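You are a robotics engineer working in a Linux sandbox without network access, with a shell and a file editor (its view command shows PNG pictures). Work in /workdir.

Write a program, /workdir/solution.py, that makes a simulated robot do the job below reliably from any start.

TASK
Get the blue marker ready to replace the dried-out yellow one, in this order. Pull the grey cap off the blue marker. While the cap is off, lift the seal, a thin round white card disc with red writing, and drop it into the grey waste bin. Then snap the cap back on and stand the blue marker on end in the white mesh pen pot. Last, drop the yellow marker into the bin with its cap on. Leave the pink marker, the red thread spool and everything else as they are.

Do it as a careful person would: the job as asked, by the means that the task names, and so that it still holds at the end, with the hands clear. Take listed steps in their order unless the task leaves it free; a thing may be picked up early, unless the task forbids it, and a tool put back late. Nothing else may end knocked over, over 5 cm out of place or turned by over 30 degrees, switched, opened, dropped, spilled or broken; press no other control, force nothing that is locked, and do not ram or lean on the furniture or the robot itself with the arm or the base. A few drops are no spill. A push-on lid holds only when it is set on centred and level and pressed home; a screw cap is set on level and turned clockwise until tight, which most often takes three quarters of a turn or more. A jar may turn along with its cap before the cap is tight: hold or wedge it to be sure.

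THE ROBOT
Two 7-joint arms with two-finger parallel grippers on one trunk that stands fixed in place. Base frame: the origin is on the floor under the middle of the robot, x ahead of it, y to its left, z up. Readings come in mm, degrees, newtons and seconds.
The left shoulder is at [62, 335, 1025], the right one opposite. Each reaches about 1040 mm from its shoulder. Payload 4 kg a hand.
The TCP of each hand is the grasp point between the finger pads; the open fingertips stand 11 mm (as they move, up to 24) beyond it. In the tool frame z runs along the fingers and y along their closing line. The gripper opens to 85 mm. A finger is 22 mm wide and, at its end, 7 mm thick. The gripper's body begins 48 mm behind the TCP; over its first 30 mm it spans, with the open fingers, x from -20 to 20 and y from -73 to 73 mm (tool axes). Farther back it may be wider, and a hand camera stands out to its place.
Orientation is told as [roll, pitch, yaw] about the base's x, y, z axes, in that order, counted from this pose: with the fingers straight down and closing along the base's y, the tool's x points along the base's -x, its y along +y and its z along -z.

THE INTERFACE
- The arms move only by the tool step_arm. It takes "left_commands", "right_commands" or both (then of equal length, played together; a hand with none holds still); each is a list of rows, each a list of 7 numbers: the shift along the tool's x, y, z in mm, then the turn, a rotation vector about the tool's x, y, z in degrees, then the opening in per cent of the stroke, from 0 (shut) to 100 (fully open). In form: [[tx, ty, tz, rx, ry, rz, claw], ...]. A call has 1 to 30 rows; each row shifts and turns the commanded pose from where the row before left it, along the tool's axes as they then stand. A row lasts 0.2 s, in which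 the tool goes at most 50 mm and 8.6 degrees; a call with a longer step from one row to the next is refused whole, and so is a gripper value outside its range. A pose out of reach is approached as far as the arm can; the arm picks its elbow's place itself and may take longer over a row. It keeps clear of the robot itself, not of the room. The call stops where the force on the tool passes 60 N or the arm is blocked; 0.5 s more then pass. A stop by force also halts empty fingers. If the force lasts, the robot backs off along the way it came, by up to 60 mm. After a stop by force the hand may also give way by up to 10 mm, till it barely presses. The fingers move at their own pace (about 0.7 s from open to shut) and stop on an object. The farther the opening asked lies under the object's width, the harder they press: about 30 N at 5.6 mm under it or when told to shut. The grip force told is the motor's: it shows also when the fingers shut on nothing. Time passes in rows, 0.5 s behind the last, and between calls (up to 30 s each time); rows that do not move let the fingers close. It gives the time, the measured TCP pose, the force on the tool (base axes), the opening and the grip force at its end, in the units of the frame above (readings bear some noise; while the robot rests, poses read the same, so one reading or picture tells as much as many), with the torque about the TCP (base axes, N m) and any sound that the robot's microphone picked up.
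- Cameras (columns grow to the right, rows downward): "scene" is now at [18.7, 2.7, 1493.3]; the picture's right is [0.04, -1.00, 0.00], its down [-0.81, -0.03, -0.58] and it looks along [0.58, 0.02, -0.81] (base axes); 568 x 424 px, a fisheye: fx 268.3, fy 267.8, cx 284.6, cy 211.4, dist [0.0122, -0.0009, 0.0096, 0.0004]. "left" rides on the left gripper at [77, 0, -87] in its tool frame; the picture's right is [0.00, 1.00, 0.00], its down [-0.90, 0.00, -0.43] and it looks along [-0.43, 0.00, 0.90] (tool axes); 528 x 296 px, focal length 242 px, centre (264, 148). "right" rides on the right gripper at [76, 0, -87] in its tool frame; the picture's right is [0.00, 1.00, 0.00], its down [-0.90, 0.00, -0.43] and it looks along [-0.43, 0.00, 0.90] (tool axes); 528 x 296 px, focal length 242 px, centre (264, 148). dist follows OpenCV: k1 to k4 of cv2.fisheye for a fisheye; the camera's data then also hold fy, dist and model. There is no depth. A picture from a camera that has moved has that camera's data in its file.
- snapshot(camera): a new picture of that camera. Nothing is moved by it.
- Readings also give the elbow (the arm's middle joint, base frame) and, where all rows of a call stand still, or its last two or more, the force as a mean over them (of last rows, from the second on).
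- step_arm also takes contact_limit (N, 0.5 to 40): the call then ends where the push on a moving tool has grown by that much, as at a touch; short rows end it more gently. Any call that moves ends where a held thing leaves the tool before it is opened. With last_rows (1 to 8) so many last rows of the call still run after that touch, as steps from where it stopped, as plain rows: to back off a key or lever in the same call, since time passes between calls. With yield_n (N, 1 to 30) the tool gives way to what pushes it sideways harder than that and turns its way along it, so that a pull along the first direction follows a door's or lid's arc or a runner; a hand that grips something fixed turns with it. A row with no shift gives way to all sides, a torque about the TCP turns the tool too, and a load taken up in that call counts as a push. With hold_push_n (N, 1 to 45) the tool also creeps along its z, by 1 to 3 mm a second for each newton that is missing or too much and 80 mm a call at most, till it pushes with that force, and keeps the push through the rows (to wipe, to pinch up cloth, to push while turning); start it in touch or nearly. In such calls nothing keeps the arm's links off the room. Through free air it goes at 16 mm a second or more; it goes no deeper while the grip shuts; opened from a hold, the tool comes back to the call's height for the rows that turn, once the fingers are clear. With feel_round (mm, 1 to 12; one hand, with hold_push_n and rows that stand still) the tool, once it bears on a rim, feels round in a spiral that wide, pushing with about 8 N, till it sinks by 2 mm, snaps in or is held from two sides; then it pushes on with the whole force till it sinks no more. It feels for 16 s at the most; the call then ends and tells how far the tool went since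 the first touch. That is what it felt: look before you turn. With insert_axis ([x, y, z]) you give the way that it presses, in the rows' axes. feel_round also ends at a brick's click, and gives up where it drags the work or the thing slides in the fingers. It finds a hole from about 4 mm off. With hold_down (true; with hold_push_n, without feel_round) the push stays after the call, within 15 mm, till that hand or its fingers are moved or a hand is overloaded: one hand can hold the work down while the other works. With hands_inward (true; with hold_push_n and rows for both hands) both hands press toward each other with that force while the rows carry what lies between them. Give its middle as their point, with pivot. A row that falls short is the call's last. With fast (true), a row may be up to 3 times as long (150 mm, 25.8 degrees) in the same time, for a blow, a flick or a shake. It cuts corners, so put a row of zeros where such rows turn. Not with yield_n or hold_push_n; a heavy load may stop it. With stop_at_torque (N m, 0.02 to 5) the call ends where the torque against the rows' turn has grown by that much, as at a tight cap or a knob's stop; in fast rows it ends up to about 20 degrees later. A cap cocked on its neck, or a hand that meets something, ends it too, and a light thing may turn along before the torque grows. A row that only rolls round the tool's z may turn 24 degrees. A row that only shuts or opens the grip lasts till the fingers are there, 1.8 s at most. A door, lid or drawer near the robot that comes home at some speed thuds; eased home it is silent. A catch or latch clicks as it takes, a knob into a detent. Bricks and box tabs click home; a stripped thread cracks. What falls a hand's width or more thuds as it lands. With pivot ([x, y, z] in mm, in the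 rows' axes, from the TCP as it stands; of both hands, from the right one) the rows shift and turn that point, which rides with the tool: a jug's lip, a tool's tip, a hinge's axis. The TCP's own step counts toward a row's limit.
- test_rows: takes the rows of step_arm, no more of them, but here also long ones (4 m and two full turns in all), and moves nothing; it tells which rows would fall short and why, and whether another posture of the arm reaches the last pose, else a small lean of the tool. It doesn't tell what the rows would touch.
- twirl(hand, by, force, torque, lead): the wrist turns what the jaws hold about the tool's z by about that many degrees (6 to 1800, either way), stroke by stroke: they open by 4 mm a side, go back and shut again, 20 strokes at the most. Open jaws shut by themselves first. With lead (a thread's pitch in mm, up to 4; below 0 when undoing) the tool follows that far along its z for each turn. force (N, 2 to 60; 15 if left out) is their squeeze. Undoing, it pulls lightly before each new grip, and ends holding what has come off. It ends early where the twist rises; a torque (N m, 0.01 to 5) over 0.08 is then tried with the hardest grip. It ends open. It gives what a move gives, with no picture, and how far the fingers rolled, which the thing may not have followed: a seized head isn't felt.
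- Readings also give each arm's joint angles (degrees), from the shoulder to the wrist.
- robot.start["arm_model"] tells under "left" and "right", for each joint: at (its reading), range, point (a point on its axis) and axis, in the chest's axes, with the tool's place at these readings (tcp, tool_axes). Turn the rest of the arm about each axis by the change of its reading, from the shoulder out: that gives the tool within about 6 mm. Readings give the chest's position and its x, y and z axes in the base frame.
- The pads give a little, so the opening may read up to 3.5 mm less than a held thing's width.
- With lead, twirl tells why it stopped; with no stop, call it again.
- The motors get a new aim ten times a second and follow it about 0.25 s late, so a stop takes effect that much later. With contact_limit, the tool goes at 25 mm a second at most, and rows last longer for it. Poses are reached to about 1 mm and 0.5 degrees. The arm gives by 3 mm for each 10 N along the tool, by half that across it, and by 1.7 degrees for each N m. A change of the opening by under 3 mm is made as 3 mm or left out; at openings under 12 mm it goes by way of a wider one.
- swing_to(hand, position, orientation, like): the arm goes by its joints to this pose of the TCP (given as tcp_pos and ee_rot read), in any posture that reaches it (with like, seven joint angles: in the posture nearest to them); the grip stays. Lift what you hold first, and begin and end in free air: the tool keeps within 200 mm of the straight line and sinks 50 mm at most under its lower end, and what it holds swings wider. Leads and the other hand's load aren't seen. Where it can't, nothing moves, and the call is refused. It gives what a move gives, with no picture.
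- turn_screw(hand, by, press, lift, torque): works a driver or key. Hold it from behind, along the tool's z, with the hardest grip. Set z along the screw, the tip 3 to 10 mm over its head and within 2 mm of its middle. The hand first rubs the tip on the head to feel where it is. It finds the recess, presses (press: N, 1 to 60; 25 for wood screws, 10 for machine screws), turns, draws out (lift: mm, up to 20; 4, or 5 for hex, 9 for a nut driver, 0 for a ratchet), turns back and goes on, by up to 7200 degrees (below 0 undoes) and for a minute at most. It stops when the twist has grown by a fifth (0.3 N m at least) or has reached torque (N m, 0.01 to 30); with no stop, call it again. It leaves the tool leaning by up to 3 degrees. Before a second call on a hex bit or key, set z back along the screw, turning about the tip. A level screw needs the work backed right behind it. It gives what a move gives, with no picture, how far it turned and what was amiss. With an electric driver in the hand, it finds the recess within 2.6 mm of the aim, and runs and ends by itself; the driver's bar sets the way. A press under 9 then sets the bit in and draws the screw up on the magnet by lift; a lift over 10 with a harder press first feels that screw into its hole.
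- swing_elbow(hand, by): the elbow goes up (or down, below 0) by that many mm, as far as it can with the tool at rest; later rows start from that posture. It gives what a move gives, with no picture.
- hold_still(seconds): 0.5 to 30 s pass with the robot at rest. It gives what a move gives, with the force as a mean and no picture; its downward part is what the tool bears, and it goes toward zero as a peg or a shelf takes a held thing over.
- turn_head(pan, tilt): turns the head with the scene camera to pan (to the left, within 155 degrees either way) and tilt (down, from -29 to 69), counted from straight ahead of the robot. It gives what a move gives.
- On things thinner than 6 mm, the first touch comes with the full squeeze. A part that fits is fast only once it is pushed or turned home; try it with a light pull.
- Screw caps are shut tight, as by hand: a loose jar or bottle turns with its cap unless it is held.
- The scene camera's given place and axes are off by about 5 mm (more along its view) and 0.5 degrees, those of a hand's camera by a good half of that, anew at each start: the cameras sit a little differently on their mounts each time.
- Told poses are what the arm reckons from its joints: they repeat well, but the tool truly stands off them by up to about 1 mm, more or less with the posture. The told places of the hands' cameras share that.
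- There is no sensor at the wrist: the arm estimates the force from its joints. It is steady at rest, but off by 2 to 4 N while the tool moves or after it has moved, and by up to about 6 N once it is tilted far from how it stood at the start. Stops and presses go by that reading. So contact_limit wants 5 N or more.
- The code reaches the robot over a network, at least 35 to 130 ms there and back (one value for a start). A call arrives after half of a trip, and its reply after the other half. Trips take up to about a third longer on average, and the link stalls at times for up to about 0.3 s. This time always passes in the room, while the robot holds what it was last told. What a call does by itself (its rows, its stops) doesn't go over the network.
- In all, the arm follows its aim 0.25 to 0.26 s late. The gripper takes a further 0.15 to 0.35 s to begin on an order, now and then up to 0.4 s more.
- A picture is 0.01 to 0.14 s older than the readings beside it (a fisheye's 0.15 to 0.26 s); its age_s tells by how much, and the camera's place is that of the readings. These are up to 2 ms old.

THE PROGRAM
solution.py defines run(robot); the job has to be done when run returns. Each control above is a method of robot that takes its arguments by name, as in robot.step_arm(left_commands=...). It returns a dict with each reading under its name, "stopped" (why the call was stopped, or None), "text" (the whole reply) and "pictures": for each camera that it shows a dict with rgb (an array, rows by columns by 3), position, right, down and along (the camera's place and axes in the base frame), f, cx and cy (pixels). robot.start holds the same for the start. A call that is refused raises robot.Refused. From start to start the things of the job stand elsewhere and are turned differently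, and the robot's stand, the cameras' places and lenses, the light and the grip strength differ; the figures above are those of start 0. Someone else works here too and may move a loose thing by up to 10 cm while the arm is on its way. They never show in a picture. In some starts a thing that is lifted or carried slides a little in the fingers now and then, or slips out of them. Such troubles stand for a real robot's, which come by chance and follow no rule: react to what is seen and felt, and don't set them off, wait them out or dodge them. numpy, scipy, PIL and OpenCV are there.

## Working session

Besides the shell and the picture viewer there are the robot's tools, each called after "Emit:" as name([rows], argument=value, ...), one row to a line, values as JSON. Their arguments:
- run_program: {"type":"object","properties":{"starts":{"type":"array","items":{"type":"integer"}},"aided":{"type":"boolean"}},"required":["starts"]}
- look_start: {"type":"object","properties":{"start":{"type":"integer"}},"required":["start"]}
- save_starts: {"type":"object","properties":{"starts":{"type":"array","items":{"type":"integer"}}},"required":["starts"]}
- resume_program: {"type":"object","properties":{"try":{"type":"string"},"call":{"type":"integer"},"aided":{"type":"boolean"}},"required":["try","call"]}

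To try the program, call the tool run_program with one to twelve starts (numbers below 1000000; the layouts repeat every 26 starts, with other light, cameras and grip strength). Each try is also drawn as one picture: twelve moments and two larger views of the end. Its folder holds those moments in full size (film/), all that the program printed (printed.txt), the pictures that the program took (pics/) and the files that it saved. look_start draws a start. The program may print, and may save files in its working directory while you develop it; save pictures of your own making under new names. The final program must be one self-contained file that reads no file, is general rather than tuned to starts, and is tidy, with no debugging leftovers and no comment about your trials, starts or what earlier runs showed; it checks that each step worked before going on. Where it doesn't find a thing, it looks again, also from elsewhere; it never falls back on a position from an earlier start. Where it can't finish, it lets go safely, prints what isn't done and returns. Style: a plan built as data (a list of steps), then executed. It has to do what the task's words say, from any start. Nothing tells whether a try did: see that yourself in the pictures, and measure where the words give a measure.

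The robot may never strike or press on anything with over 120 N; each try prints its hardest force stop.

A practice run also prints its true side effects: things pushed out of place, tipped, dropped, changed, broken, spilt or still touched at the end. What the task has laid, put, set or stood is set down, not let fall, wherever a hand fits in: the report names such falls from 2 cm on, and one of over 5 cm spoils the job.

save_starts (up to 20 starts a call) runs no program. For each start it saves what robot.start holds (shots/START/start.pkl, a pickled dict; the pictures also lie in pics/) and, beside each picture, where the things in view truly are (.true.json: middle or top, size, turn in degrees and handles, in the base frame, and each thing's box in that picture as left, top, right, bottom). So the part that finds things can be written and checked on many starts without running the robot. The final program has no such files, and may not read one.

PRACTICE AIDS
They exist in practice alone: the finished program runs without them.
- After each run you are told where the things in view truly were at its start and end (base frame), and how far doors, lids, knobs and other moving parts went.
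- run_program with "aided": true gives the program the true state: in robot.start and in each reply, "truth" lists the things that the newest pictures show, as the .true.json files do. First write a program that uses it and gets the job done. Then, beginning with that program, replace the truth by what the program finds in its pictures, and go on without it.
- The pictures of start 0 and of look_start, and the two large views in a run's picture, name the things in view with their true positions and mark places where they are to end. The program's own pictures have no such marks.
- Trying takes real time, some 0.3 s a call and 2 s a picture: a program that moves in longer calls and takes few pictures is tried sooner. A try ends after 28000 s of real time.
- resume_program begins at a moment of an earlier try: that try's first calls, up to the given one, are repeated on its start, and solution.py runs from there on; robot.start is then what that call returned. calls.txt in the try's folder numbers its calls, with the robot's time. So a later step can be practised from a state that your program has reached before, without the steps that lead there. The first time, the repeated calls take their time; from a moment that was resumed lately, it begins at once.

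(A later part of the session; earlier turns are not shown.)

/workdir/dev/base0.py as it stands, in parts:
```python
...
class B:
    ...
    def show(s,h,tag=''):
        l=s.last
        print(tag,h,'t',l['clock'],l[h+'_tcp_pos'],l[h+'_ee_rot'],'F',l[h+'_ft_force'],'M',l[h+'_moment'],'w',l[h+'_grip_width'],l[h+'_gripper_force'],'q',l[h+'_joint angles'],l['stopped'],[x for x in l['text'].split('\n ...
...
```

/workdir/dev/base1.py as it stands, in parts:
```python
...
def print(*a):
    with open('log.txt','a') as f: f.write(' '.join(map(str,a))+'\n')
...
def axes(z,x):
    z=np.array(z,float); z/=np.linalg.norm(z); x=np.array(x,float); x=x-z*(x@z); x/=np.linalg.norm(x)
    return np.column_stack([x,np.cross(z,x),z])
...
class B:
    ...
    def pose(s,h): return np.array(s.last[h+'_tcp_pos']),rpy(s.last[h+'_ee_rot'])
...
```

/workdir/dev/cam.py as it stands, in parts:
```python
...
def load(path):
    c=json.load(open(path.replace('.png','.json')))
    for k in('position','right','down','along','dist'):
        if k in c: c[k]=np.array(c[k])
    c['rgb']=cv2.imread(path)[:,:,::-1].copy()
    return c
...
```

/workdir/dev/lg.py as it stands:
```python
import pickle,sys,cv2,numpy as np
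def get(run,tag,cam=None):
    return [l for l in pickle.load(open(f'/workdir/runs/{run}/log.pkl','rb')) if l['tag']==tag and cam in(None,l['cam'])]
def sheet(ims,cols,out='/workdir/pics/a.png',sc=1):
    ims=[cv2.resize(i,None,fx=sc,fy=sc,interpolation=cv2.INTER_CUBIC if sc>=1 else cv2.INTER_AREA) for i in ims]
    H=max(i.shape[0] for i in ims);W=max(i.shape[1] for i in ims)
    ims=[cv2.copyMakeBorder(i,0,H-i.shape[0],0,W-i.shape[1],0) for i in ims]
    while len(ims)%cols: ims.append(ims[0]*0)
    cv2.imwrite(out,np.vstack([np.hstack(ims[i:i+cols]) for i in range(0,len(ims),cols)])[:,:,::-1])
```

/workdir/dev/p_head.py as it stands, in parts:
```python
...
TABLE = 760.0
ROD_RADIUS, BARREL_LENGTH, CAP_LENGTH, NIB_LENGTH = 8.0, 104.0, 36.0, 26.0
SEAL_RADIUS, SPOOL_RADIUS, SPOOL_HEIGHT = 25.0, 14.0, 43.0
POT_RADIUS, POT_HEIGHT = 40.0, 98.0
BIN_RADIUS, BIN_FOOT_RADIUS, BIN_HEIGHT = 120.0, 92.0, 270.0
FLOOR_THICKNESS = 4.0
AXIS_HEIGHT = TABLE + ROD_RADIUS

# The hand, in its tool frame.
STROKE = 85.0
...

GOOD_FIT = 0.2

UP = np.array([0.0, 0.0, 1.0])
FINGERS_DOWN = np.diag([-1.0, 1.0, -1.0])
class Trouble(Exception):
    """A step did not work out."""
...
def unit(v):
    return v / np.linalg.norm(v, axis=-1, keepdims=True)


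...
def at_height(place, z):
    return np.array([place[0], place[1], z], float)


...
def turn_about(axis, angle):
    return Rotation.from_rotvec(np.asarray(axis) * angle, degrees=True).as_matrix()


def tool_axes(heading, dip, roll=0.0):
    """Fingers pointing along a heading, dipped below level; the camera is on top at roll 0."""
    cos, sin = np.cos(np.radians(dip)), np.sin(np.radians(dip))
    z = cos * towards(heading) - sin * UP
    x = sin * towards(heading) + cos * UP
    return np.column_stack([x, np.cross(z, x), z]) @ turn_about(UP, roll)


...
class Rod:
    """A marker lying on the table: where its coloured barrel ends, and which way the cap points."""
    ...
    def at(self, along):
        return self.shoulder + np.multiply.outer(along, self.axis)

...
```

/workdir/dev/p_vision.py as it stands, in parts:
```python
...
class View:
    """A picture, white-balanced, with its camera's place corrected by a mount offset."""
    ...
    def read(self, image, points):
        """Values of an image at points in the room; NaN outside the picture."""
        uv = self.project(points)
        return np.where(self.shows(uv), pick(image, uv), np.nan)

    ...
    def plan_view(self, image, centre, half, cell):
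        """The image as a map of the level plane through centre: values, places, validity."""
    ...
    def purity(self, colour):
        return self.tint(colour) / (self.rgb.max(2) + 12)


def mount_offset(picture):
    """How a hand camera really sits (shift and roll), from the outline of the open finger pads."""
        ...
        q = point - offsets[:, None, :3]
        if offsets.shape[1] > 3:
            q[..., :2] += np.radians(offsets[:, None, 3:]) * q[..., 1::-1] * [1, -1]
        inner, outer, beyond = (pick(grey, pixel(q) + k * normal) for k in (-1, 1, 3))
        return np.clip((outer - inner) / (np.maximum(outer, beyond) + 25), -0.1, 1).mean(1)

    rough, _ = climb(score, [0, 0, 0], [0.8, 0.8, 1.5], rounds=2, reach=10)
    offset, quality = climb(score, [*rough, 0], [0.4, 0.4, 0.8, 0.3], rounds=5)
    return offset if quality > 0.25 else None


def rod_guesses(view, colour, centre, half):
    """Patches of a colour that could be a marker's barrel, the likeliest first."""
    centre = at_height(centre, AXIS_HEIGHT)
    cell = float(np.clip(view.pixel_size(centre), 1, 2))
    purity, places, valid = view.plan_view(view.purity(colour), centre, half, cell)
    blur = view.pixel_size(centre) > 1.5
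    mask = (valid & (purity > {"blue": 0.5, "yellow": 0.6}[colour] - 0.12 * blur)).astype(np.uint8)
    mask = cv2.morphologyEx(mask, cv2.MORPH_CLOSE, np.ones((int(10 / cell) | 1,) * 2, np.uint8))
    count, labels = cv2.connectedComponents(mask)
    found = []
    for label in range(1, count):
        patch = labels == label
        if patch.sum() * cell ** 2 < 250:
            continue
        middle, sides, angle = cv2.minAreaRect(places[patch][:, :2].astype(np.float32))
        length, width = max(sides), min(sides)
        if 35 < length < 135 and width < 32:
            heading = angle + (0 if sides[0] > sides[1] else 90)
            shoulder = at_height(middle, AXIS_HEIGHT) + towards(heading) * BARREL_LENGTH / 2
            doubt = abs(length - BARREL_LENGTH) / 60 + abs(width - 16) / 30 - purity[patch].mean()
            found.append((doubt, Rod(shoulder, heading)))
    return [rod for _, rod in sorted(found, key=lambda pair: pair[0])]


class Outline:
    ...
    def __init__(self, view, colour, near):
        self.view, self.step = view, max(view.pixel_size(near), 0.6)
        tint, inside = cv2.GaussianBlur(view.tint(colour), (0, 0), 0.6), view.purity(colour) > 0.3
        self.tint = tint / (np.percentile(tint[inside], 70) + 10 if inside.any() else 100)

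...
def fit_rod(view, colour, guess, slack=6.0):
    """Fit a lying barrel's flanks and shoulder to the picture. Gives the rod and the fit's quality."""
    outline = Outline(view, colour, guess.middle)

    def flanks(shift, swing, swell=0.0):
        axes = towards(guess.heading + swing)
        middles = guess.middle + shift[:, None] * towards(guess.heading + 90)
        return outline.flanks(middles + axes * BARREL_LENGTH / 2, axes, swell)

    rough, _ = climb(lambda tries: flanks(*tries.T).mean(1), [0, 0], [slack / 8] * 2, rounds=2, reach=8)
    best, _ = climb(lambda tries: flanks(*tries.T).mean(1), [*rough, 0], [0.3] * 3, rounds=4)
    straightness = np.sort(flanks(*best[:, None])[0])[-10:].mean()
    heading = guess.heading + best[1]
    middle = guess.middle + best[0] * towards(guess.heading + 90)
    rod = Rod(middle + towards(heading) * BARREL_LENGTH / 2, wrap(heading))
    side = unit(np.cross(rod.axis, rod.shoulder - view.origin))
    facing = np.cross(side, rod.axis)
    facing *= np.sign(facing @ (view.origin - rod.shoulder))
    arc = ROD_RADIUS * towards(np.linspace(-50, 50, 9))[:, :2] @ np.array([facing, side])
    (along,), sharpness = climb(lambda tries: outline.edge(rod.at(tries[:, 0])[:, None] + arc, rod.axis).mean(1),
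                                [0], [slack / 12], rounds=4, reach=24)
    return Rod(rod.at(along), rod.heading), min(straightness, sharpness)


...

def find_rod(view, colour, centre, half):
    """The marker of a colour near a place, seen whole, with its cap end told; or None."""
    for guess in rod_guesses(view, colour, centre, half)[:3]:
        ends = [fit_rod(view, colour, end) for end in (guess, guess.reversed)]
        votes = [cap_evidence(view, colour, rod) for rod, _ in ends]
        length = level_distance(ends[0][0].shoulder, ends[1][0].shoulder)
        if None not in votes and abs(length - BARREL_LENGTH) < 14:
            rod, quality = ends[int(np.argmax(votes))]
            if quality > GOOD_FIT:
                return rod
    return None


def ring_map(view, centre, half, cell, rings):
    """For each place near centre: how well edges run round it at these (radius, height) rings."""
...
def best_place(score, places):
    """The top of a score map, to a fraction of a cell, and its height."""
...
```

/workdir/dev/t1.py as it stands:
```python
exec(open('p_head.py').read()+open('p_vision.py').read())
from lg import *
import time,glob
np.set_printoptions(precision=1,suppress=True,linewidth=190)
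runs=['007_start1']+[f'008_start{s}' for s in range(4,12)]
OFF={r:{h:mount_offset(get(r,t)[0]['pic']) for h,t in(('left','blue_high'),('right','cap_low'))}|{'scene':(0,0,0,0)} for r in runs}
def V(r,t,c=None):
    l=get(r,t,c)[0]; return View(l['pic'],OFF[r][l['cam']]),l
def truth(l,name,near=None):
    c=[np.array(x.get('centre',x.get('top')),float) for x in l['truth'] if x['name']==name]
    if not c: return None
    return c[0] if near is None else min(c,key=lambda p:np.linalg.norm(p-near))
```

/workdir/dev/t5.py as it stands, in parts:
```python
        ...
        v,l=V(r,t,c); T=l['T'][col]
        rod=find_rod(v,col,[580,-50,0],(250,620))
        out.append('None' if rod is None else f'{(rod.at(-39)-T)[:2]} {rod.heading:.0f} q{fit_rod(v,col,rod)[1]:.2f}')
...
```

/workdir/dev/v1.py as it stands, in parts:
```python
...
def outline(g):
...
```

```bash
cd /workdir/dev; python - <<'E'
s=open('p_vision.py').read()
s=s.replace("view.purity(colour) > 0.3\n        self.tint","view.purity(colour) > PURITY[colour]\n        self.tint")
s=s.replace('''{"blue": 0.5, "yellow": 0.6}[colour] - 0.12 * blur''','''PURITY[colour] - 0.12 * blur''')
s=s.replace('''    return Rod(rod.at(along), rod.heading), min(straightness, sharpness)
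''','''    beyond = np.nan_to_num(view.read(outline.tint, rod.at(along + np.array([6, 9, 12]))[:, None] + arc))
    return Rod(rod.at(along), rod.heading), min(straightness, sharpness - max(beyond.mean(), 0))
''')
s=s.replace('''def find_rod(view, colour, centre, half):''','''def find_rod(colour, view, centre, half):''')
s+='''def find_rings(view, centre, half, cell, rings, least):
    score, places = ring_map(view, centre, half, cell, rings)
    place, quality = best_place(score, places)
    return place if quality > least else None


def find_pot(view, centre, half):
    rings = [(POT_RADIUS - 1, POT_RIM), (POT_RADIUS - 1, TABLE + FLOOR_THICKNESS)]
    return find_rings(view, centre, half, 2, rings, 0.33)


def find_pot_rim(view, centre, half):
    return find_rings(view, centre, half, 1, [(POT_RADIUS - 1, POT_RIM)], 0.33)


def find_bin(view, centre, half):
    return find_rings(view, centre, half, 3, [(BIN_RADIUS - 2, BIN_RIM)], 0.3)


def disc(centre, radius):
    """Points spread over a level disc."""
    grid = np.mgrid[-1:1:21j, -1:1:21j, 0:1].reshape(3, -1).T
    return centre + radius * grid[np.linalg.norm(grid, axis=1) <= 1]


def find_seal(view, centre, half):
    """The seal on its spool: a pale disc at that height with a little red on it."""
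    score, places = ring_map(view, centre, half, 1.5, [(SEAL_RADIUS, SPOOL_TOP)])
    for _ in range(3):
        place, quality = best_place(score, places)
        face = disc(place, SEAL_RADIUS - 4)
        red = np.nan_to_num(view.read(view.purity("red"), face))
        pale = np.nan_to_num(view.read(view.rgb.min(2), face))
        if quality > 0.38 and np.median(pale) > 70 and np.median(red) < 0.15 < red.max() + 0.05:
            return place
        score[np.linalg.norm(places - place, axis=-1) < SEAL_RADIUS] = 0
    return None


def spool_shows(view, place):
    """Whether the red thread is seen from the side under this place of the seal."""
    across = unit(np.cross(UP, place - view.origin))
    spots = place - np.linspace(22, 32, 5)[:, None, None] * UP + np.linspace(-9, 9, 7)[:, None] * across
    return (np.nan_to_num(view.read(view.purity("red"), spots)) > 0.25).mean() > 0.8


def seen_in_bin(view, name, bin_place):
    """Whether the seal or the yellow marker lies down in the bin, looked at from above."""
    image = view.grey if name == "seal" else view.purity(name)
    values, places, valid = view.plan_view(image, at_height(bin_place, TABLE + 10), BIN_RADIUS, 2)
    floor = valid & (np.linalg.norm(places[..., :2] - bin_place[:2], axis=-1) < BIN_FOOT_RADIUS + 8)
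    if floor.sum() < 1000:
        return False
    if name == "seal":
        around = cv2.morphologyEx(values, cv2.MORPH_OPEN, np.ones((31, 31), np.uint8))
        marked = values > 1.5 * around + 15
    else:
        marked = values > PURITY[name] - 0.15
    return (marked & floor).sum() > 100


def stands_in_pot(view, pot):
    """Whether, seen from the side, the blue barrel reaches from low in the pot up to its rim."""
    across = unit(np.cross(UP, pot - view.origin))
    heights = np.linspace(TABLE + 35, POT_RIM - 5, 12)
    spots = at_height(pot, 0) + heights[:, None, None] * UP + np.linspace(-38, 38, 39)[:, None] * across
    blue = np.nan_to_num(view.read(cv2.blur(view.purity("blue"), (3, 3)), spots)) > 0.15
    return (blue.sum(1) >= 2).mean() > 0.6


'''
open('p_vision.py','w').write(s)
h=open('p_head.py').read()
h=h.replace('''AXIS_HEIGHT = TABLE + ROD_RADIUS
''','''AXIS_HEIGHT, SPOOL_TOP = TABLE + ROD_RADIUS, TABLE + SPOOL_HEIGHT
POT_RIM, BIN_RIM = TABLE + POT_HEIGHT, TABLE + BIN_HEIGHT
''').replace('GOOD_FIT = 0.2\n','# What the pictures must show.\nPURITY = {"blue": 0.5, "yellow": 0.6}\nGOOD_FIT = 0.22\n')
open('p_head.py','w').write(h)
E
sed -i 's/find_rod(v,col,/find_rod(col,v,/' t5.py; python t5.py | head -18
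cat > t6.py <<'E'
exec(open('t1.py').read())
f=lambda b,T:'None' if b is None else str((b-T)[:2])
A=([580,-50,0],(250,620))
for r in runs:
    out=[r[4:]];t0=time.time()
    for n,fn in(('pot',find_pot),('bin',find_bin),('seal',find_seal)):
        for c in('scene','left','right'):
            v,l=V(r,'survey',c); out.append(n[0]+c[0]+' '+f(fn(v,*A),l['T'][n]))
    v,l=V(r,'seal_top'); out.append('top '+f(find_seal(v,l['T']['seal'],130),l['T']['seal']))
    v,l=V(r,'bin_seal'); out.append('bin '+f(find_bin(v,l['T']['bin'],130),l['T']['bin']))
    v,l=V(r,'pot_after'); out.append('rim '+f(find_pot_rim(v,l['T']['pot'],50),l['T']['pot']))
    print(' | '.join(out),round(time.time()-t0,1))
for r in runs:
    out=[r[4:]]
    v,l=V(r,'seal_side'); out+=['spool',spool_shows(v,l['T']['seal']),spool_shows(v,l['T']['seal']+[0,10,0]),spool_shows(v,l['T']['seal']+[15,0,0])]
    for t in('bin_seal','bin_after_seal','bin_after_yellow'):
        v,l=V(r,t); out+=[t,seen_in_bin(v,'seal',l['T']['bin']),seen_in_bin(v,'yellow',l['T']['bin'])]
    v,l=V(r,'pot_after'); out+=['pot',stands_in_pot(v,l['T']['pot'])]
    print(*out)
E
python t6.py
```

```text
start1 | [2.7 7.9] -93 q0.27 | None | [-0.3  1.3] -89 q0.52 | [-0.3  0.3] -90 q0.50 | [4.2 6.4] -91 q0.36 | [2.1 1.9] -90 q0.53 | [-0.4 -0.2] -89 q0.44
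start4 | [-3.9  9.5] -93 q0.29 | None | [-3.  -0.7] -89 q0.52 | [1.4 0.9] -90 q0.48 | [-1.7  3.8] -91 q0.36 | None | [0.6 0. ] -90 q0.43
start5 | [-7.5 -0.2] -94 q0.32 | None | [0.7 0.4] -90 q0.58 | [ 0.8 -1.3] -90 q0.48 | [-5.1 -0.3] -92 q0.36 | [-2.1 -1.5] -90 q0.49 | [ 0.6 -2.1] -90 q0.43
start6 | [8.5 1.8] -93 q0.37 | None | [-1.5  0.8] -91 q0.48 | [-0.4 -0.4] -90 q0.54 | [7.9 5.3] -93 q0.37 | [-1.3  1.6] -90 q0.51 | [-0.5 -1.1] -90 q0.47
start7 | [-1.6  3.6] -93 q0.31 | None | [ 1.6 -0.3] -89 q0.58 | [0.1 0.6] -90 q0.53 | [2.4 1.7] -93 q0.34 | [0.9 1. ] -90 q0.54 | [ 0.6 -0.2] -90 q0.48
start8 | [ 6.9 -5.5] -93 q0.36 | [-1.   2.1] -89 q0.60 | [-2.5 -0.7] -91 q0.54 | [-1.5  0.4] -90 q0.55 | [ 6.7 -3.1] -91 q0.35 | [-1.1  0.9] -90 q0.49 | [-1.2 -0.9] -90 q0.49
start9 | [-3.8 -2.8] -93 q0.32 | None | [ 0.3 -0.3] -90 q0.50 | [-0.1 -0.6] -90 q0.52 | [-2.  -1.6] -93 q0.36 | [-0.1  0.9] -90 q0.56 | [-0.4 -0.4] -90 q0.47
start10 | [-5.4 -4.4] -93 q0.33 | None | [ 0.8 -3.7] -90 q0.47 | [0.8 0.9] -90 q0.49 | [-4.8 -6.4] -91 q0.32 | None | [0.8 0.5] -90 q0.45
start11 | [-5.  -3.6] -94 q0.28 | None | [-0.6  2.1] -90 q0.50 | [-1.8 -1.9] -90 q0.43 | [-1.7 -3. ] -92 q0.43 | None | [-0.5 -2.1] -90 q0.41
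start1 | [-0.2  0.6] q0.46 bad 0.15 | [-0.2  1.3] q0.57 bad 0.24 | [-0.3 -0.1] q0.40 bad 0.09 | [0.4 0.8] q0.43 bad 0.12 | [-0.2  0.6] q0.45 bad 0.14 | [-0.7  1.1] q0.54 bad 0.21 | [ 0.1 -0.6] q0.52 bad 0.02
start4 | [0.5 1.9] q0.46 bad 0.14 | [-1.5 -1. ] q0.57 bad 0.19 | [-1.6 -1.7] q0.42 bad 0.12 | [1.2 1.6] q0.42 bad 0.12 | [-1.7 -1.3] q0.49 bad 0.16 | [-1.  -0.9] q0.56 bad 0.23 | [ 0.9 -0.1] q0.52 bad 0.15
start5 | [ 0.3 -0.4] q0.46 bad 0.14 | [-0.3  0.8] q0.59 bad 0.26 | [1.  0.7] q0.42 bad 0.12 | [ 0.5 -0.1] q0.43 bad 0.13 | [0.3 0.6] q0.47 bad 0.14 | [0.6 0.3] q0.58 bad 0.23 | [ 0.6 -1. ] q0.50 bad 0.03
start6 | [-0.4  0.2] q0.50 bad 0.17 | [0.5 1.6] q0.54 bad 0.19 | [ 0.6 -0.6] q0.45 bad 0.14 | [0.1 0.4] q0.47 bad 0.13 | [-0.5  0.6] q0.49 bad 0.16 | [0.1 0.6] q0.53 bad 0.19 | [-0.4 -0.7] q0.55 bad 0.10
start7 | [0.4 1.1] q0.51 bad 0.14 | [ 0.3 -0.3] q0.61 bad 0.26 | [ 0.8 -1.5] q0.42 bad 0.11 | [0.6 1.9] q0.45 bad 0.12 | [ 0.1 -1.2] q0.49 bad 0.12 | [0.4 0. ] q0.57 bad 0.24 | [0.4 0. ] q0.54 bad 0.02
start8 | [-1.4  0.5] q0.52 bad 0.17 | [-0.7  1.1] q0.55 bad 0.23 | [-0.6  0.1] q0.41 bad 0.12 | [-1.4  0.2] q0.49 bad 0.15 | [0.3 0.5] q0.47 bad 0.17 | [-0.3  0.7] q0.51 bad 0.17 | [-1.4 -1.2] q0.57 bad 0.20
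start9 | [-0.6 -0.1] q0.49 bad 0.14 | [-0.   0.2] q0.59 bad 0.19 | [ 0.1 -1.1] q0.43 bad 0.10 | [-0.1  0.1] q0.44 bad 0.10 | [-0.3 -0.5] q0.47 bad 0.10 | [-0.8  1. ] q0.55 bad 0.17 | [-0.1 -0.4] q0.51 bad 0.02
start10 | [0.7 0.9] q0.47 bad 0.14 | [-0.6 -1. ] q0.56 bad 0.19 | [-0.3 -3.3] q0.43 bad 0.09 | [1.4 1.3] q0.42 bad 0.12 | [-0.3 -2.7] q0.47 bad 0.14 | [-0.8 -0.9] q0.53 bad 0.18 | [ 1.  -0.2] q0.50 bad 0.13
start11 | [-2.1 -1.8] q0.42 bad 0.11 | [0.2 0.9] q0.52 bad 0.26 | [ 0.7 -0.7] q0.42 bad 0.11 | [-0.9 -1.7] q0.37 bad 0.09 | [ 0.6 -0.2] q0.46 bad 0.13 | [0.2 0.8] q0.50 bad 0.22 | [-0.7 -1.6] q0.49 bad 0.02
start1 | ps [3.5 5. ] | pl None | pr [-0.1  3. ] | bs [ 7.3 12.3] | bl [-0.3  0.5] | br [ 194.5 -821.5] | ss [6.4 8. ] | sl [1.9 2.3] | sr [192.6 -83.3] | top [-0.  -0.4] | bin [-0.3 -0.9] | rim [-0.7  5.8] 1.2
start4 | ps [-4.6 15.7] | pl None | pr [-3.8  0.8] | bs [-4.5  2. ] | bl [2.4 1.1] | br [  75.9 -757.4] | ss [ 164. -494.] | sl [2.6 1.1] | sr [-3.6 -1.5] | top [0.7 0.4] | bin [ 0.8 -0.3] | rim [-2.1  4.6] 1.3
start5 | ps [-8.6  3.9] | pl None | pr [0.1 2.3] | bs [-1.4  1.1] | bl [-0. -0.] | br [ 181.5 -587.7] | ss [-3.9  0.8] | sl [-3.  -1.7] | sr None | top [ 0.4 -1.1] | bin [ 1.1 -1.9] | rim [0.9 4.6] 1.4
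start6 | ps [ 5.6 -2.7] | pl None | pr [-1.8  3.1] | bs [11.7 13.2] | bl [-0.7  0.3] | br [ 123.7 -774.5] | ss [11.2  5.8] | sl [-1.8  2. ] | sr [0.1 1. ] | top [-0.5 -0.7] | bin [ 0.3 -3.1] | rim [-0.7  1.5] 1.3
start7 | ps [-2.7 10. ] | pl None | pr [-0.6  0.1] | bs [ 6.2 -0.3] | bl [0.1 1.2] | br [  22.5 -826.7] | ss [2.5 3.8] | sl [0.5 1.2] | sr [ 1.3 -0.6] | top [0.4 0.3] | bin [ 1.1 -0.4] | rim [-1.4  3.5] 1.3
start8 | ps [ 6.3 -5.4] | pl None | pr [-2.2  0.9] | bs [3.3 1.2] | bl [-2.2  0.9] | br [ 124.7 -847.8] | ss None | sl [-1.2  0.9] | sr None | top [-1.  -1.4] | bin [-0.6 -3. ] | rim [-2.   5.9] 1.4
start9 | ps [-0.3 -2. ] | pl None | pr [-0.6  0.6] | bs [3.6 2.6] | bl [-0.6  0. ] | br [ 179.5 -851.3] | ss [ 0.7 -1. ] | sl [-0.2  1.1] | sr [-0.2 -0.9] | top [-0.4 -0.2] | bin [-0.4 -1.1] | rim [-1.1  4.3] 1.2
start10 | ps [-5.9  0.2] | pl None | pr [-0.8 -0.7] | bs [-9.2 -8.3] | bl [1.2 1.1] | br [ 154.1 -778.5] | ss [-3.4 -4.8] | sl [1.8 2.2] | sr [ 1.  -4.8] | top [0.9 0.4] | bin [1.5 1.7] | rim [-0.2  4.4] 1.3
start11 | ps [-1.4 -2.9] | pl None | pr [-2.8  2.7] | bs [-0.7 -1.3] | bl [-1.6 -0.7] | br [ 199.  -525.2] | ss [-0.9 -1.6] | sl [-2.7 -2.1] | sr None | top [-2.3 -2.3] | bin [-1.3 -1.4] | rim [-1.3  5.6] 1.4
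start1 spool True False True bin_seal False False bin_after_seal True False bin_after_yellow True True pot True
start4 spool True False False bin_seal False False bin_after_seal True False bin_after_yellow True True pot True
start5 spool True False True bin_seal False False bin_after_seal True False bin_after_yellow True True pot True
start6 spool True False True bin_seal False False bin_after_seal True False bin_after_yellow True True pot True
start7 spool True False True bin_seal True False bin_after_seal True False bin_after_yellow True True pot True
start8 spool True False False bin_seal False False bin_after_seal True False bin_after_yellow True True pot False
start9 spool True False True bin_seal False False bin_after_seal True False bin_after_yellow True True pot True
start10 spool True False True bin_seal False False bin_after_seal False False bin_after_yellow True True pot False
start11 spool True False True bin_seal False False bin_after_seal False False bin_after_yellow True True pot False
```

```bash
cd /workdir/dev; cat > s1.py <<'E'
from lg import *
sheet([get(*a)[0]['pic']['rgb'] for a in [('008_start7','bin_seal'),('008_start11','bin_after_seal'),('008_start11','pot_after'),('008_start10','bin_after_seal'),('008_start4','bin_after_seal'),('008_start5','bin_after_seal')]],3)
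E
python s1.py; grep -n "MOVED\|heard" ../runs/008_start11/log.txt | cut -c1-200
```

```text
14:pull r 25.3 [ 551.  -234.5  785.6] e [0.1 1.1 0.6] 0.2 F [3.1, 2.3, 2.2] w 15.6 23.2 q [-12  50  -4  96 -43  50 132]  ['heard: pop']
25:   MOVED seal [550. -10. 803.] -> [552. -10. 868.] -90.0 17
28:   MOVED seal [552. -10. 868.] -> [ 467.  321. 1061.] -90.0 91
30:drop l 50.5 [ 467.  322. 1090.] e [-0.6  0.2  0.3] 0.1 F [-2.0, 0.1, -1.4] w 85.2 0.0 q [-34  19 -49  82  14  85  75]  ['heard: thud']
31:   MOVED seal [ 467.  321. 1061.] -> [446. 321. 764.] -90.0 0
43:push14 r 67.7 [ 551.  -200.5  785.6] e [ 1.9 -9.   0.9] 0.9 F [2.2, -12.5, 1.7] w 15.1 22.7 q [-10  49  -6  97 -43  46 130]  ['heard: snap']
50:   MOVED blue [ 552. -151.  768.] -> [ 551. -151.  798.] 44.0 90
54:   MOVED blue [ 551. -151.  798.] -> [ 622. -380.  959.] 105.0 0
59:   MOVED blue [ 622. -380.  959.] -> [ 622. -380.  829.] 105.0 0
69:   MOVED yellow [530.  88. 768.] -> [ 467.  325. 1068.] -86.0 95
70:drop l 109.1 [ 467.  322. 1085.] e [0.4 0.9 0.7] 0.2 F [0.7, 0.7, -1.7] w 84.7 0.0 q [-27  17 -38  83  11  84  79]  ['heard: thud']
71:   MOVED yellow [ 467.  325. 1068.] -> [464. 330. 772.] 2.0 90
```

View /workdir/pics/a.png

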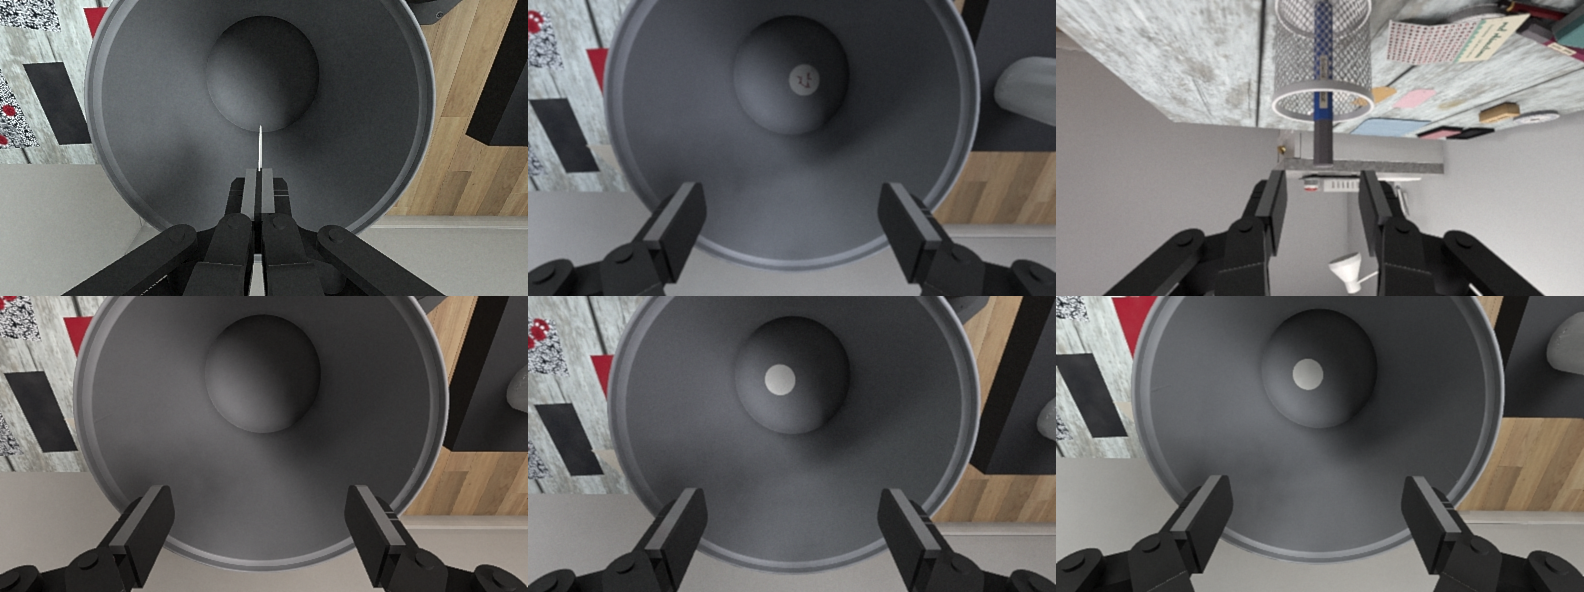

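```bash
cd /workdir/dev; cat > t7.py <<'E'
exec(open('t1.py').read())
A=([580,-50,0],(250,620))
for r in runs:
    out=[r[4:]]
    for t in('bin_seal','bin_after_seal'):
        v,l=V(r,t); b=l['T']['bin']
        values,places,valid=v.plan_view(np.log(v.grey+10),at_height(b,TABLE+10),120,2)
        values=cv2.GaussianBlur(values,(0,0),0.8)
        floor=valid&(np.linalg.norm(places[...,:2]-b[:2],axis=-1)<100)
        patch=cv2.morphologyEx(cv2.morphologyEx(values,cv2.MORPH_OPEN,np.ones((5,5))),cv2.MORPH_TOPHAT,np.ones((31,31)))
        edge=cv2.morphologyEx(patch,cv2.MORPH_GRADIENT,np.ones((3,3)))
        out.append(f'{t} {[((edge>k)&floor).sum().item() for k in(0.1,0.15,0.2,0.3)]}')
    v,l=V(r,'pot_after'); pot=l['T']['pot']
    across=unit(np.cross(UP,pot-v.origin)); heights=np.linspace(TABLE+35,POT_RIM-5,12)
    spots=at_height(pot,0)+heights[:,None,None]*UP+np.linspace(-38,38,39)[:,None]*across
    blue=np.nan_to_num(v.read(cv2.blur(v.purity('blue'),(3,3)),spots))
    out.append(str(np.round(100*(blue.max(1)-np.median(blue,1))).astype(int)))
    for c in('scene','left','right'):
        v,l=V(r,'survey',c); s,p=ring_map(v,A[0],A[1],3,[(118,1030)]); b,q=best_place(s,p)
        g=np.nan_to_num(v.read(np.abs(np.log(v.grey+10)-cv2.GaussianBlur(np.log(v.grey+10),(0,0),2)),disc(b,95)),nan=1)
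        out.append(f'{c[0]} {q:.2f} {np.median(g):.3f}')
    print(' | '.join(out))
E
python t7.py
```

```text
start1 | bin_seal [410, 249, 192, 128] | bin_after_seal [821, 529, 412, 275] | [23 33 31 28 28 29 32 17  2 20 61 60] | s 0.64 0.009 | l 0.76 0.013 | r 0.37 0.030
start4 | bin_seal [390, 223, 177, 110] | bin_after_seal [649, 464, 370, 219] | [26 33 38 25 26 37 29 18  2 35 61 59] | s 0.49 0.007 | l 0.66 0.011 | r 0.34 0.033
start5 | bin_seal [309, 211, 159, 107] | bin_after_seal [592, 451, 367, 227] | [39 42 34 27 42 31 39 10  1 45 63 62] | s 0.63 0.007 | l 0.72 0.007 | r 0.32 0.209
start6 | bin_seal [425, 245, 195, 129] | bin_after_seal [706, 489, 429, 312] | [25 34 38 34 27 19 37 13  1 12 54 56] | s 0.56 0.018 | l 0.61 0.016 | r 0.34 0.087
start7 | bin_seal [343, 222, 179, 103] | bin_after_seal [817, 557, 411, 180] | [28 26 38 30 32 35 30 37  2 17 61 61] | s 0.64 0.012 | l 0.68 0.015 | r 0.33 0.047
start8 | bin_seal [317, 229, 199, 141] | bin_after_seal [814, 609, 516, 326] | [2 3 2 2 2 2 2 2 3 6 6 4] | s 0.73 0.022 | l 0.64 0.011 | r 0.34 0.231
start9 | bin_seal [427, 262, 209, 125] | bin_after_seal [927, 626, 448, 228] | [28 24 31 30 26 25 32 27  2 10 63 60] | s 0.69 0.007 | l 0.78 0.012 | r 0.37 0.047
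start10 | bin_seal [350, 216, 135, 59] | bin_after_seal [395, 227, 171, 103] | [2 2 2 2 2 2 1 1 2 1 2 2] | s 0.49 0.015 | l 0.72 0.007 | r 0.37 0.052
start11 | bin_seal [436, 297, 241, 125] | bin_after_seal [779, 528, 409, 191] | [31 27 24 17 27 23 21  5  1 33 54 55] | s 0.60 0.008 | l 0.80 0.012 | r 0.34 0.121
```

```bash
cd /workdir/dev; python - <<'E'
s=open('p_vision.py').read()
a=s.index('def seen_in_bin(')
s=s[:a]+'''def lies_in_bin(name, view, bin_place):
    """Whether the yellow marker's colour or the seal's sharp edge shows on the bin's smooth floor."""
    image = np.log(view.grey + 10) if name == "seal" else view.purity(name)
    values, places, valid = view.plan_view(image, at_height(bin_place, TABLE + 8), BIN_RADIUS, 2)
    radius = np.where(valid, np.linalg.norm(places[..., :2] - bin_place[:2], axis=-1), np.inf)
    if name != "seal":
        return (values[radius < BIN_RADIUS - 10] > PURITY[name] - 0.15).sum() > 80
    edges = cv2.morphologyEx(cv2.GaussianBlur(values, (0, 0), 0.8), cv2.MORPH_GRADIENT, np.ones((3, 3)))
    return (edges[radius < BIN_FOOT_RADIUS - 16] > 0.2).sum() > 40


def stands_in_pot(view, pot):
    """Whether, seen from the side, the blue barrel reaches from low in the pot up to its rim."""
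    across = unit(np.cross(UP, pot - view.origin))
    heights = np.linspace(TABLE + 35, POT_RIM - 5, 12)
    spots = at_height(pot, 0) + heights[:, None, None] * UP + np.linspace(-38, 38, 39)[:, None] * across
    blue = np.nan_to_num(view.read(cv2.blur(view.purity("blue"), (3, 3)), spots))
    return (blue.max(1) - np.median(blue, 1) > 0.12).mean() > 0.5


'''
s=s.replace("[(BIN_RADIUS - 2, BIN_RIM)], 0.3)","[(BIN_RADIUS - 2, BIN_RIM)], 0.42)")
s=s.replace('''        if quality > 0.38 and np.median(pale) > 70 and np.median(red) < 0.15 < red.max() + 0.05:
''','''        written = np.median(red) < 0.15 and red.max() > 0.1
        if quality > 0.42 and np.percentile(pale, 35) > 70 and (written or spool_shows(view, place)):
''')
s=s.replace("    return offset if quality > 0.25 else None\n","    return offset, quality\n")
open('p_vision.py','w').write(s)
t=open('t1.py').read().replace("mount_offset(get(r,t)[0]['pic'])","mount_offset(get(r,t)[0]['pic'])[0]")
open('t1.py','w').write(t)
E
sed -i "s/seen_in_bin(v,'seal'/lies_in_bin('seal',v/; s/seen_in_bin(v,'yellow'/lies_in_bin('yellow',v/" t6.py; python t6.py
cat > p_motion.py <<'E'
# ------------------------------------------------------------------ motion

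@dataclass(frozen=True)
class Pose:
    """A place of the TCP, with the tool's axes as columns."""
    place: np.ndarray
    axes: np.ndarray

    def shifted(self, by):
        return Pose(self.place + by, self.axes)

    def raised(self, by):
        return self.shifted(by * UP)

    def at_least(self, z):
        return self.raised(max(z - self.place[2], 0))

    def row_to(self, goal):
        turn = Rotation.from_matrix(self.axes.T @ goal.axes).as_rotvec(degrees=True)
        return np.r_[self.axes.T @ (goal.place - self.place), turn]

    def way_through(self, goals, step):
        """This pose and those that lead through the goals, each within a row's reach of the last."""
        way = [self]
        for goal in goals:
            start, row = way[-1], way[-1].row_to(goal)
            count = int(np.ceil(max(np.linalg.norm(row[:3]) / step, np.linalg.norm(row[3:]) / 8) - 1e-6))
            way += [Pose(start.place + (goal.place - start.place) * k / count,
                         start.axes @ turn_about(row[3:], k / count)) for k in range(1, count + 1)]
        return way


@dataclass(frozen=True)
class Grip:
    """A way to take a lying marker: how far from its shoulder, and how the fingers point."""
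    along: float
    turn: float
    dip: float

    def on(self, rod):
        return Pose(at_height(rod.at(self.along), GRIP_HEIGHT), tool_axes(rod.heading + self.turn, self.dip))

    def in_hand(self, along):
        """Points on the marker's axis, in tool axes."""
        rod = Rod(AXIS_HEIGHT * UP, 0.0)
        return (rod.at(along) - self.on(rod).place) @ self.on(rod).axes


BARREL_GRIP = Grip(-68.5, 0, 55)
CAP_GRIP = Grip(23.5, 180, 55)
CARRY_GRIPS = [Grip(-39 - 0.3 * (90 - dip) * (1 if turn == 0 else -1), turn, dip)
               for dip in (90, 80, 100, 70, 110, 55) for turn in (0, 180)]

# For each hand: where it rests and looks from, its posture there, and a pose that all ways can pass.
HOME = {"left": Pose(np.array([480.0, 300, 1220]), tool_axes(-160, 90)),
        "right": Pose(np.array([480.0, -400, 1170]), tool_axes(150, 90))}
POSTURE = {"left": [4, 18, 0, 54, 0, 108, 156], "right": [-9, 18, 0, 63, 0, 99, 159]}
HUB = {"left": Pose(np.array([470.0, 0, 1120]), tool_axes(-70, 85)),
       "right": Pose(np.array([500.0, -330, 1050]), tool_axes(70, 85))}


class Hand:
    """One arm with its gripper and camera. It keeps count of the pose it was told."""

    def __init__(self, robot, side, readings):
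        self.robot, self.side, self.readings = robot, side, readings
        self.pose, self.opening = self.measured, STROKE
        self.mount, self.mount_quality = np.zeros(4), 0.25
        self.load = np.empty((0, 4))
        self.picked_up_at = None

    @property
    def measured(self):
        turn = Rotation.from_euler("xyz", self.readings[self.side + "_ee_rot"], degrees=True)
        return Pose(np.array(self.readings[self.side + "_tcp_pos"], float), turn.as_matrix() @ FINGERS_DOWN)

    @property
    def width(self):
        return self.readings[self.side + "_grip_width"]

    @property
    def holding(self):
        return self.opening == 0 and self.width > 0.15

    def commands(self, way):
        rows = [a.row_to(b) for a, b in zip(way, way[1:])] or [np.zeros(6)]
        return [[*map(float, row), 100 * self.opening / STROKE] for row in rows]

    def reaches(self, goals):
        rows = self.commands([self.pose, *goals])
        return "every row is in reach" in self.robot.test_rows(**{self.side + "_commands": rows})["text"]

    def move(self, *goals, step=45, touch=None):
        """Go through poses. Given a touch force, stop at a contact and tell whether there was one."""
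        rows = self.commands(self.pose.way_through(goals, step))
        options = {"contact_limit": touch} if touch else {}
        for first in range(0, len(rows), 30):
            reply = self.robot.step_arm(**{self.side + "_commands": rows[first:first + 30]}, **options)
            self.readings.update(reply)
            if reply["stopped"] or "out of reach" in reply["text"]:
                self.pose = self.measured
                if touch and "as much as was asked" in (reply["stopped"] or ""):
                    return True
                raise Trouble(reply["stopped"] or f"the {self.side} hand falls short")
        self.pose = goals[-1] if goals else self.pose
        return False

    def open(self, opening=STROKE):
        self.opening, self.load = opening, np.empty((0, 4))
        self.move()

    def shut(self, load):
        """Close the fingers on a thing, given as balls (x, y, z, radius) in tool axes."""
        self.opening, self.load, self.picked_up_at = 0, np.array(load, float), self.pose
        self.move()

    def swing_home(self):
        home = HOME[self.side]
        orientation = Rotation.from_matrix(home.axes @ FINGERS_DOWN).as_euler("xyz", degrees=True)
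        reply = self.robot.swing_to(hand=self.side, position=home.place.tolist(),
                                    orientation=orientation.tolist(), like=POSTURE[self.side])
        self.readings.update(reply)
        self.pose = self.measured if reply["stopped"] else home

    def look(self):
        picture = self.robot.snapshot(camera=self.side)["pictures"][self.side]
        if self.width > STROKE - 1 and self.mount_quality < 0.45:
            mount, quality = mount_offset(picture)
            if quality > self.mount_quality:
                self.mount, self.mount_quality = mount, quality
        return View(picture, self.mount)

    def balls(self, opening=None):
        """Balls (x, y, z, radius) in tool axes that cover the hand, its wrist and its load."""
        half = (self.opening if opening is None else opening) / 2
        fingers = [(0, k * y, z, r) for k in (-1, 1)
                   for y, z, r in ((half + 4, 10, 12), (half + 9, -15, 15), (half / 4 + 44, -50, 20))]
        wrist = [(0, 0, -z, 46) for z in range(90, 300, 40)]
        return np.array([*fingers, *wrist, (77, 0, -95, 28), *(self.load if self.holding else [])])


def clearance(balls, poses, obstacles):
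    """The least gap between balls that ride through poses and standing cones (x, y, foot, top radius, top)."""
    centres = np.array([pose.place + balls[:, :3] @ pose.axes.T for pose in poses])[:, :, None]
    x, y, foot, head, top = np.reshape(obstacles, (-1, 5)).T
    share = np.clip((centres[..., 2] - TABLE) / (top - TABLE), 0, 1)
    beside = np.hypot(centres[..., 0] - x, centres[..., 1] - y) - (foot + (head - foot) * share)
    above = centres[..., 2] - top
    gap = np.where(np.maximum(beside, above) > 0, np.hypot(np.maximum(beside, 0), np.maximum(above, 0)),
                   np.maximum(beside, above))
    return float((gap - balls[:, 3:]).min(initial=np.inf))


E
python - <<'E'
exec(open('/workdir/dev/t1.py').read().replace("open('p_","open('/workdir/dev/p_").replace('from lg import *','import sys; sys.path.insert(0,"/workdir/dev")\nfrom lg import *'))
for r in runs: print([round(mount_offset(get(r,t,c)[0]['pic'])[1],2) for t,c in(('survey','left'),('blue_high',None),('survey','right'),('cap_low',None))])
E
```

```text
start1 | ps [3.5 5. ] | pl None | pr [-0.1  3. ] | bs [ 7.3 12.3] | bl [-0.3  0.5] | br None | ss [6.4 8. ] | sl [1.9 2.3] | sr None | top [-0.  -0.4] | bin [-0.3 -0.9] | rim [-0.7  5.8] 1.5
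start4 | ps [-4.6 15.7] | pl None | pr [-3.8  0.8] | bs [-4.5  2. ] | bl [2.4 1.1] | br None | ss None | sl [2.6 1.1] | sr [-3.6 -1.5] | top [0.7 0.4] | bin [ 0.8 -0.3] | rim [-2.1  4.6] 1.3
start5 | ps [-8.6  3.9] | pl None | pr [0.1 2.3] | bs [-1.4  1.1] | bl [-0. -0.] | br None | ss [-3.9  0.8] | sl [-3.  -1.7] | sr None | top [ 0.4 -1.1] | bin [ 1.1 -1.9] | rim [0.9 4.6] 1.3
start6 | ps [ 5.6 -2.7] | pl None | pr [-1.8  3.1] | bs [11.7 13.2] | bl [-0.7  0.3] | br None | ss [11.2  5.8] | sl [-1.8  2. ] | sr [0.1 1. ] | top [-0.5 -0.7] | bin [ 0.3 -3.1] | rim [-0.7  1.5] 1.1
start7 | ps [-2.7 10. ] | pl None | pr [-0.6  0.1] | bs [ 6.2 -0.3] | bl [0.1 1.2] | br None | ss [2.5 3.8] | sl [0.5 1.2] | sr [ 1.3 -0.6] | top [0.4 0.3] | bin [ 1.1 -0.4] | rim [-1.4  3.5] 1.3
start8 | ps [ 6.3 -5.4] | pl None | pr [-2.2  0.9] | bs [3.3 1.2] | bl [-2.2  0.9] | br None | ss None | sl [-1.2  0.9] | sr None | top [-1.  -1.4] | bin None | rim [-2.   5.9] 1.4
start9 | ps [-0.3 -2. ] | pl None | pr [-0.6  0.6] | bs [3.6 2.6] | bl [-0.6  0. ] | br None | ss [ 0.7 -1. ] | sl [-0.2  1.1] | sr [-0.2 -0.9] | top [-0.4 -0.2] | bin [-0.4 -1.1] | rim [-1.1  4.3] 1.3
start10 | ps [-5.9  0.2] | pl None | pr [-0.8 -0.7] | bs [-9.2 -8.3] | bl [1.2 1.1] | br None | ss [-3.4 -4.8] | sl [1.8 2.2] | sr [ 1.  -4.8] | top [0.9 0.4] | bin [1.5 1.7] | rim [-0.2  4.4] 1.3
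start11 | ps [-1.4 -2.9] | pl None | pr [-2.8  2.7] | bs [-0.7 -1.3] | bl [-1.6 -0.7] | br None | ss [-0.9 -1.6] | sl [-2.7 -2.1] | sr None | top [-2.3 -2.3] | bin None | rim [-1.3  5.6] 1.3
start1 spool True False True bin_seal False False bin_after_seal True False bin_after_yellow True True pot True
start4 spool True False False bin_seal False False bin_after_seal True False bin_after_yellow True True pot True
start5 spool True False True bin_seal False False bin_after_seal True False bin_after_yellow True True pot True
start6 spool True False True bin_seal False False bin_after_seal True False bin_after_yellow True True pot True
start7 spool True False True bin_seal False False bin_after_seal True False bin_after_yellow True True pot True
start8 spool True False False bin_seal False False bin_after_seal True False bin_after_yellow True True pot False
start9 spool True False True bin_seal False False bin_after_seal True False bin_after_yellow True True pot True
start10 spool True False True bin_seal False False bin_after_seal False False bin_after_yellow True True pot False
start11 spool True False True bin_seal False False bin_after_seal True False bin_after_yellow True True pot True
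[0.38, 0.41, 0.37, 0.42]
[0.3, 0.4, 0.49, 0.5]
[0.35, 0.4, 0.5, 0.52]
[0.36, 0.47, 0.43, 0.45]
[0.35, 0.47, 0.5, 0.54]
[0.42, 0.5, 0.48, 0.48]
[0.39, 0.44, 0.42, 0.44]
[0.35, 0.43, 0.38, 0.42]
[0.31, 0.35, 0.41, 0.41]
```

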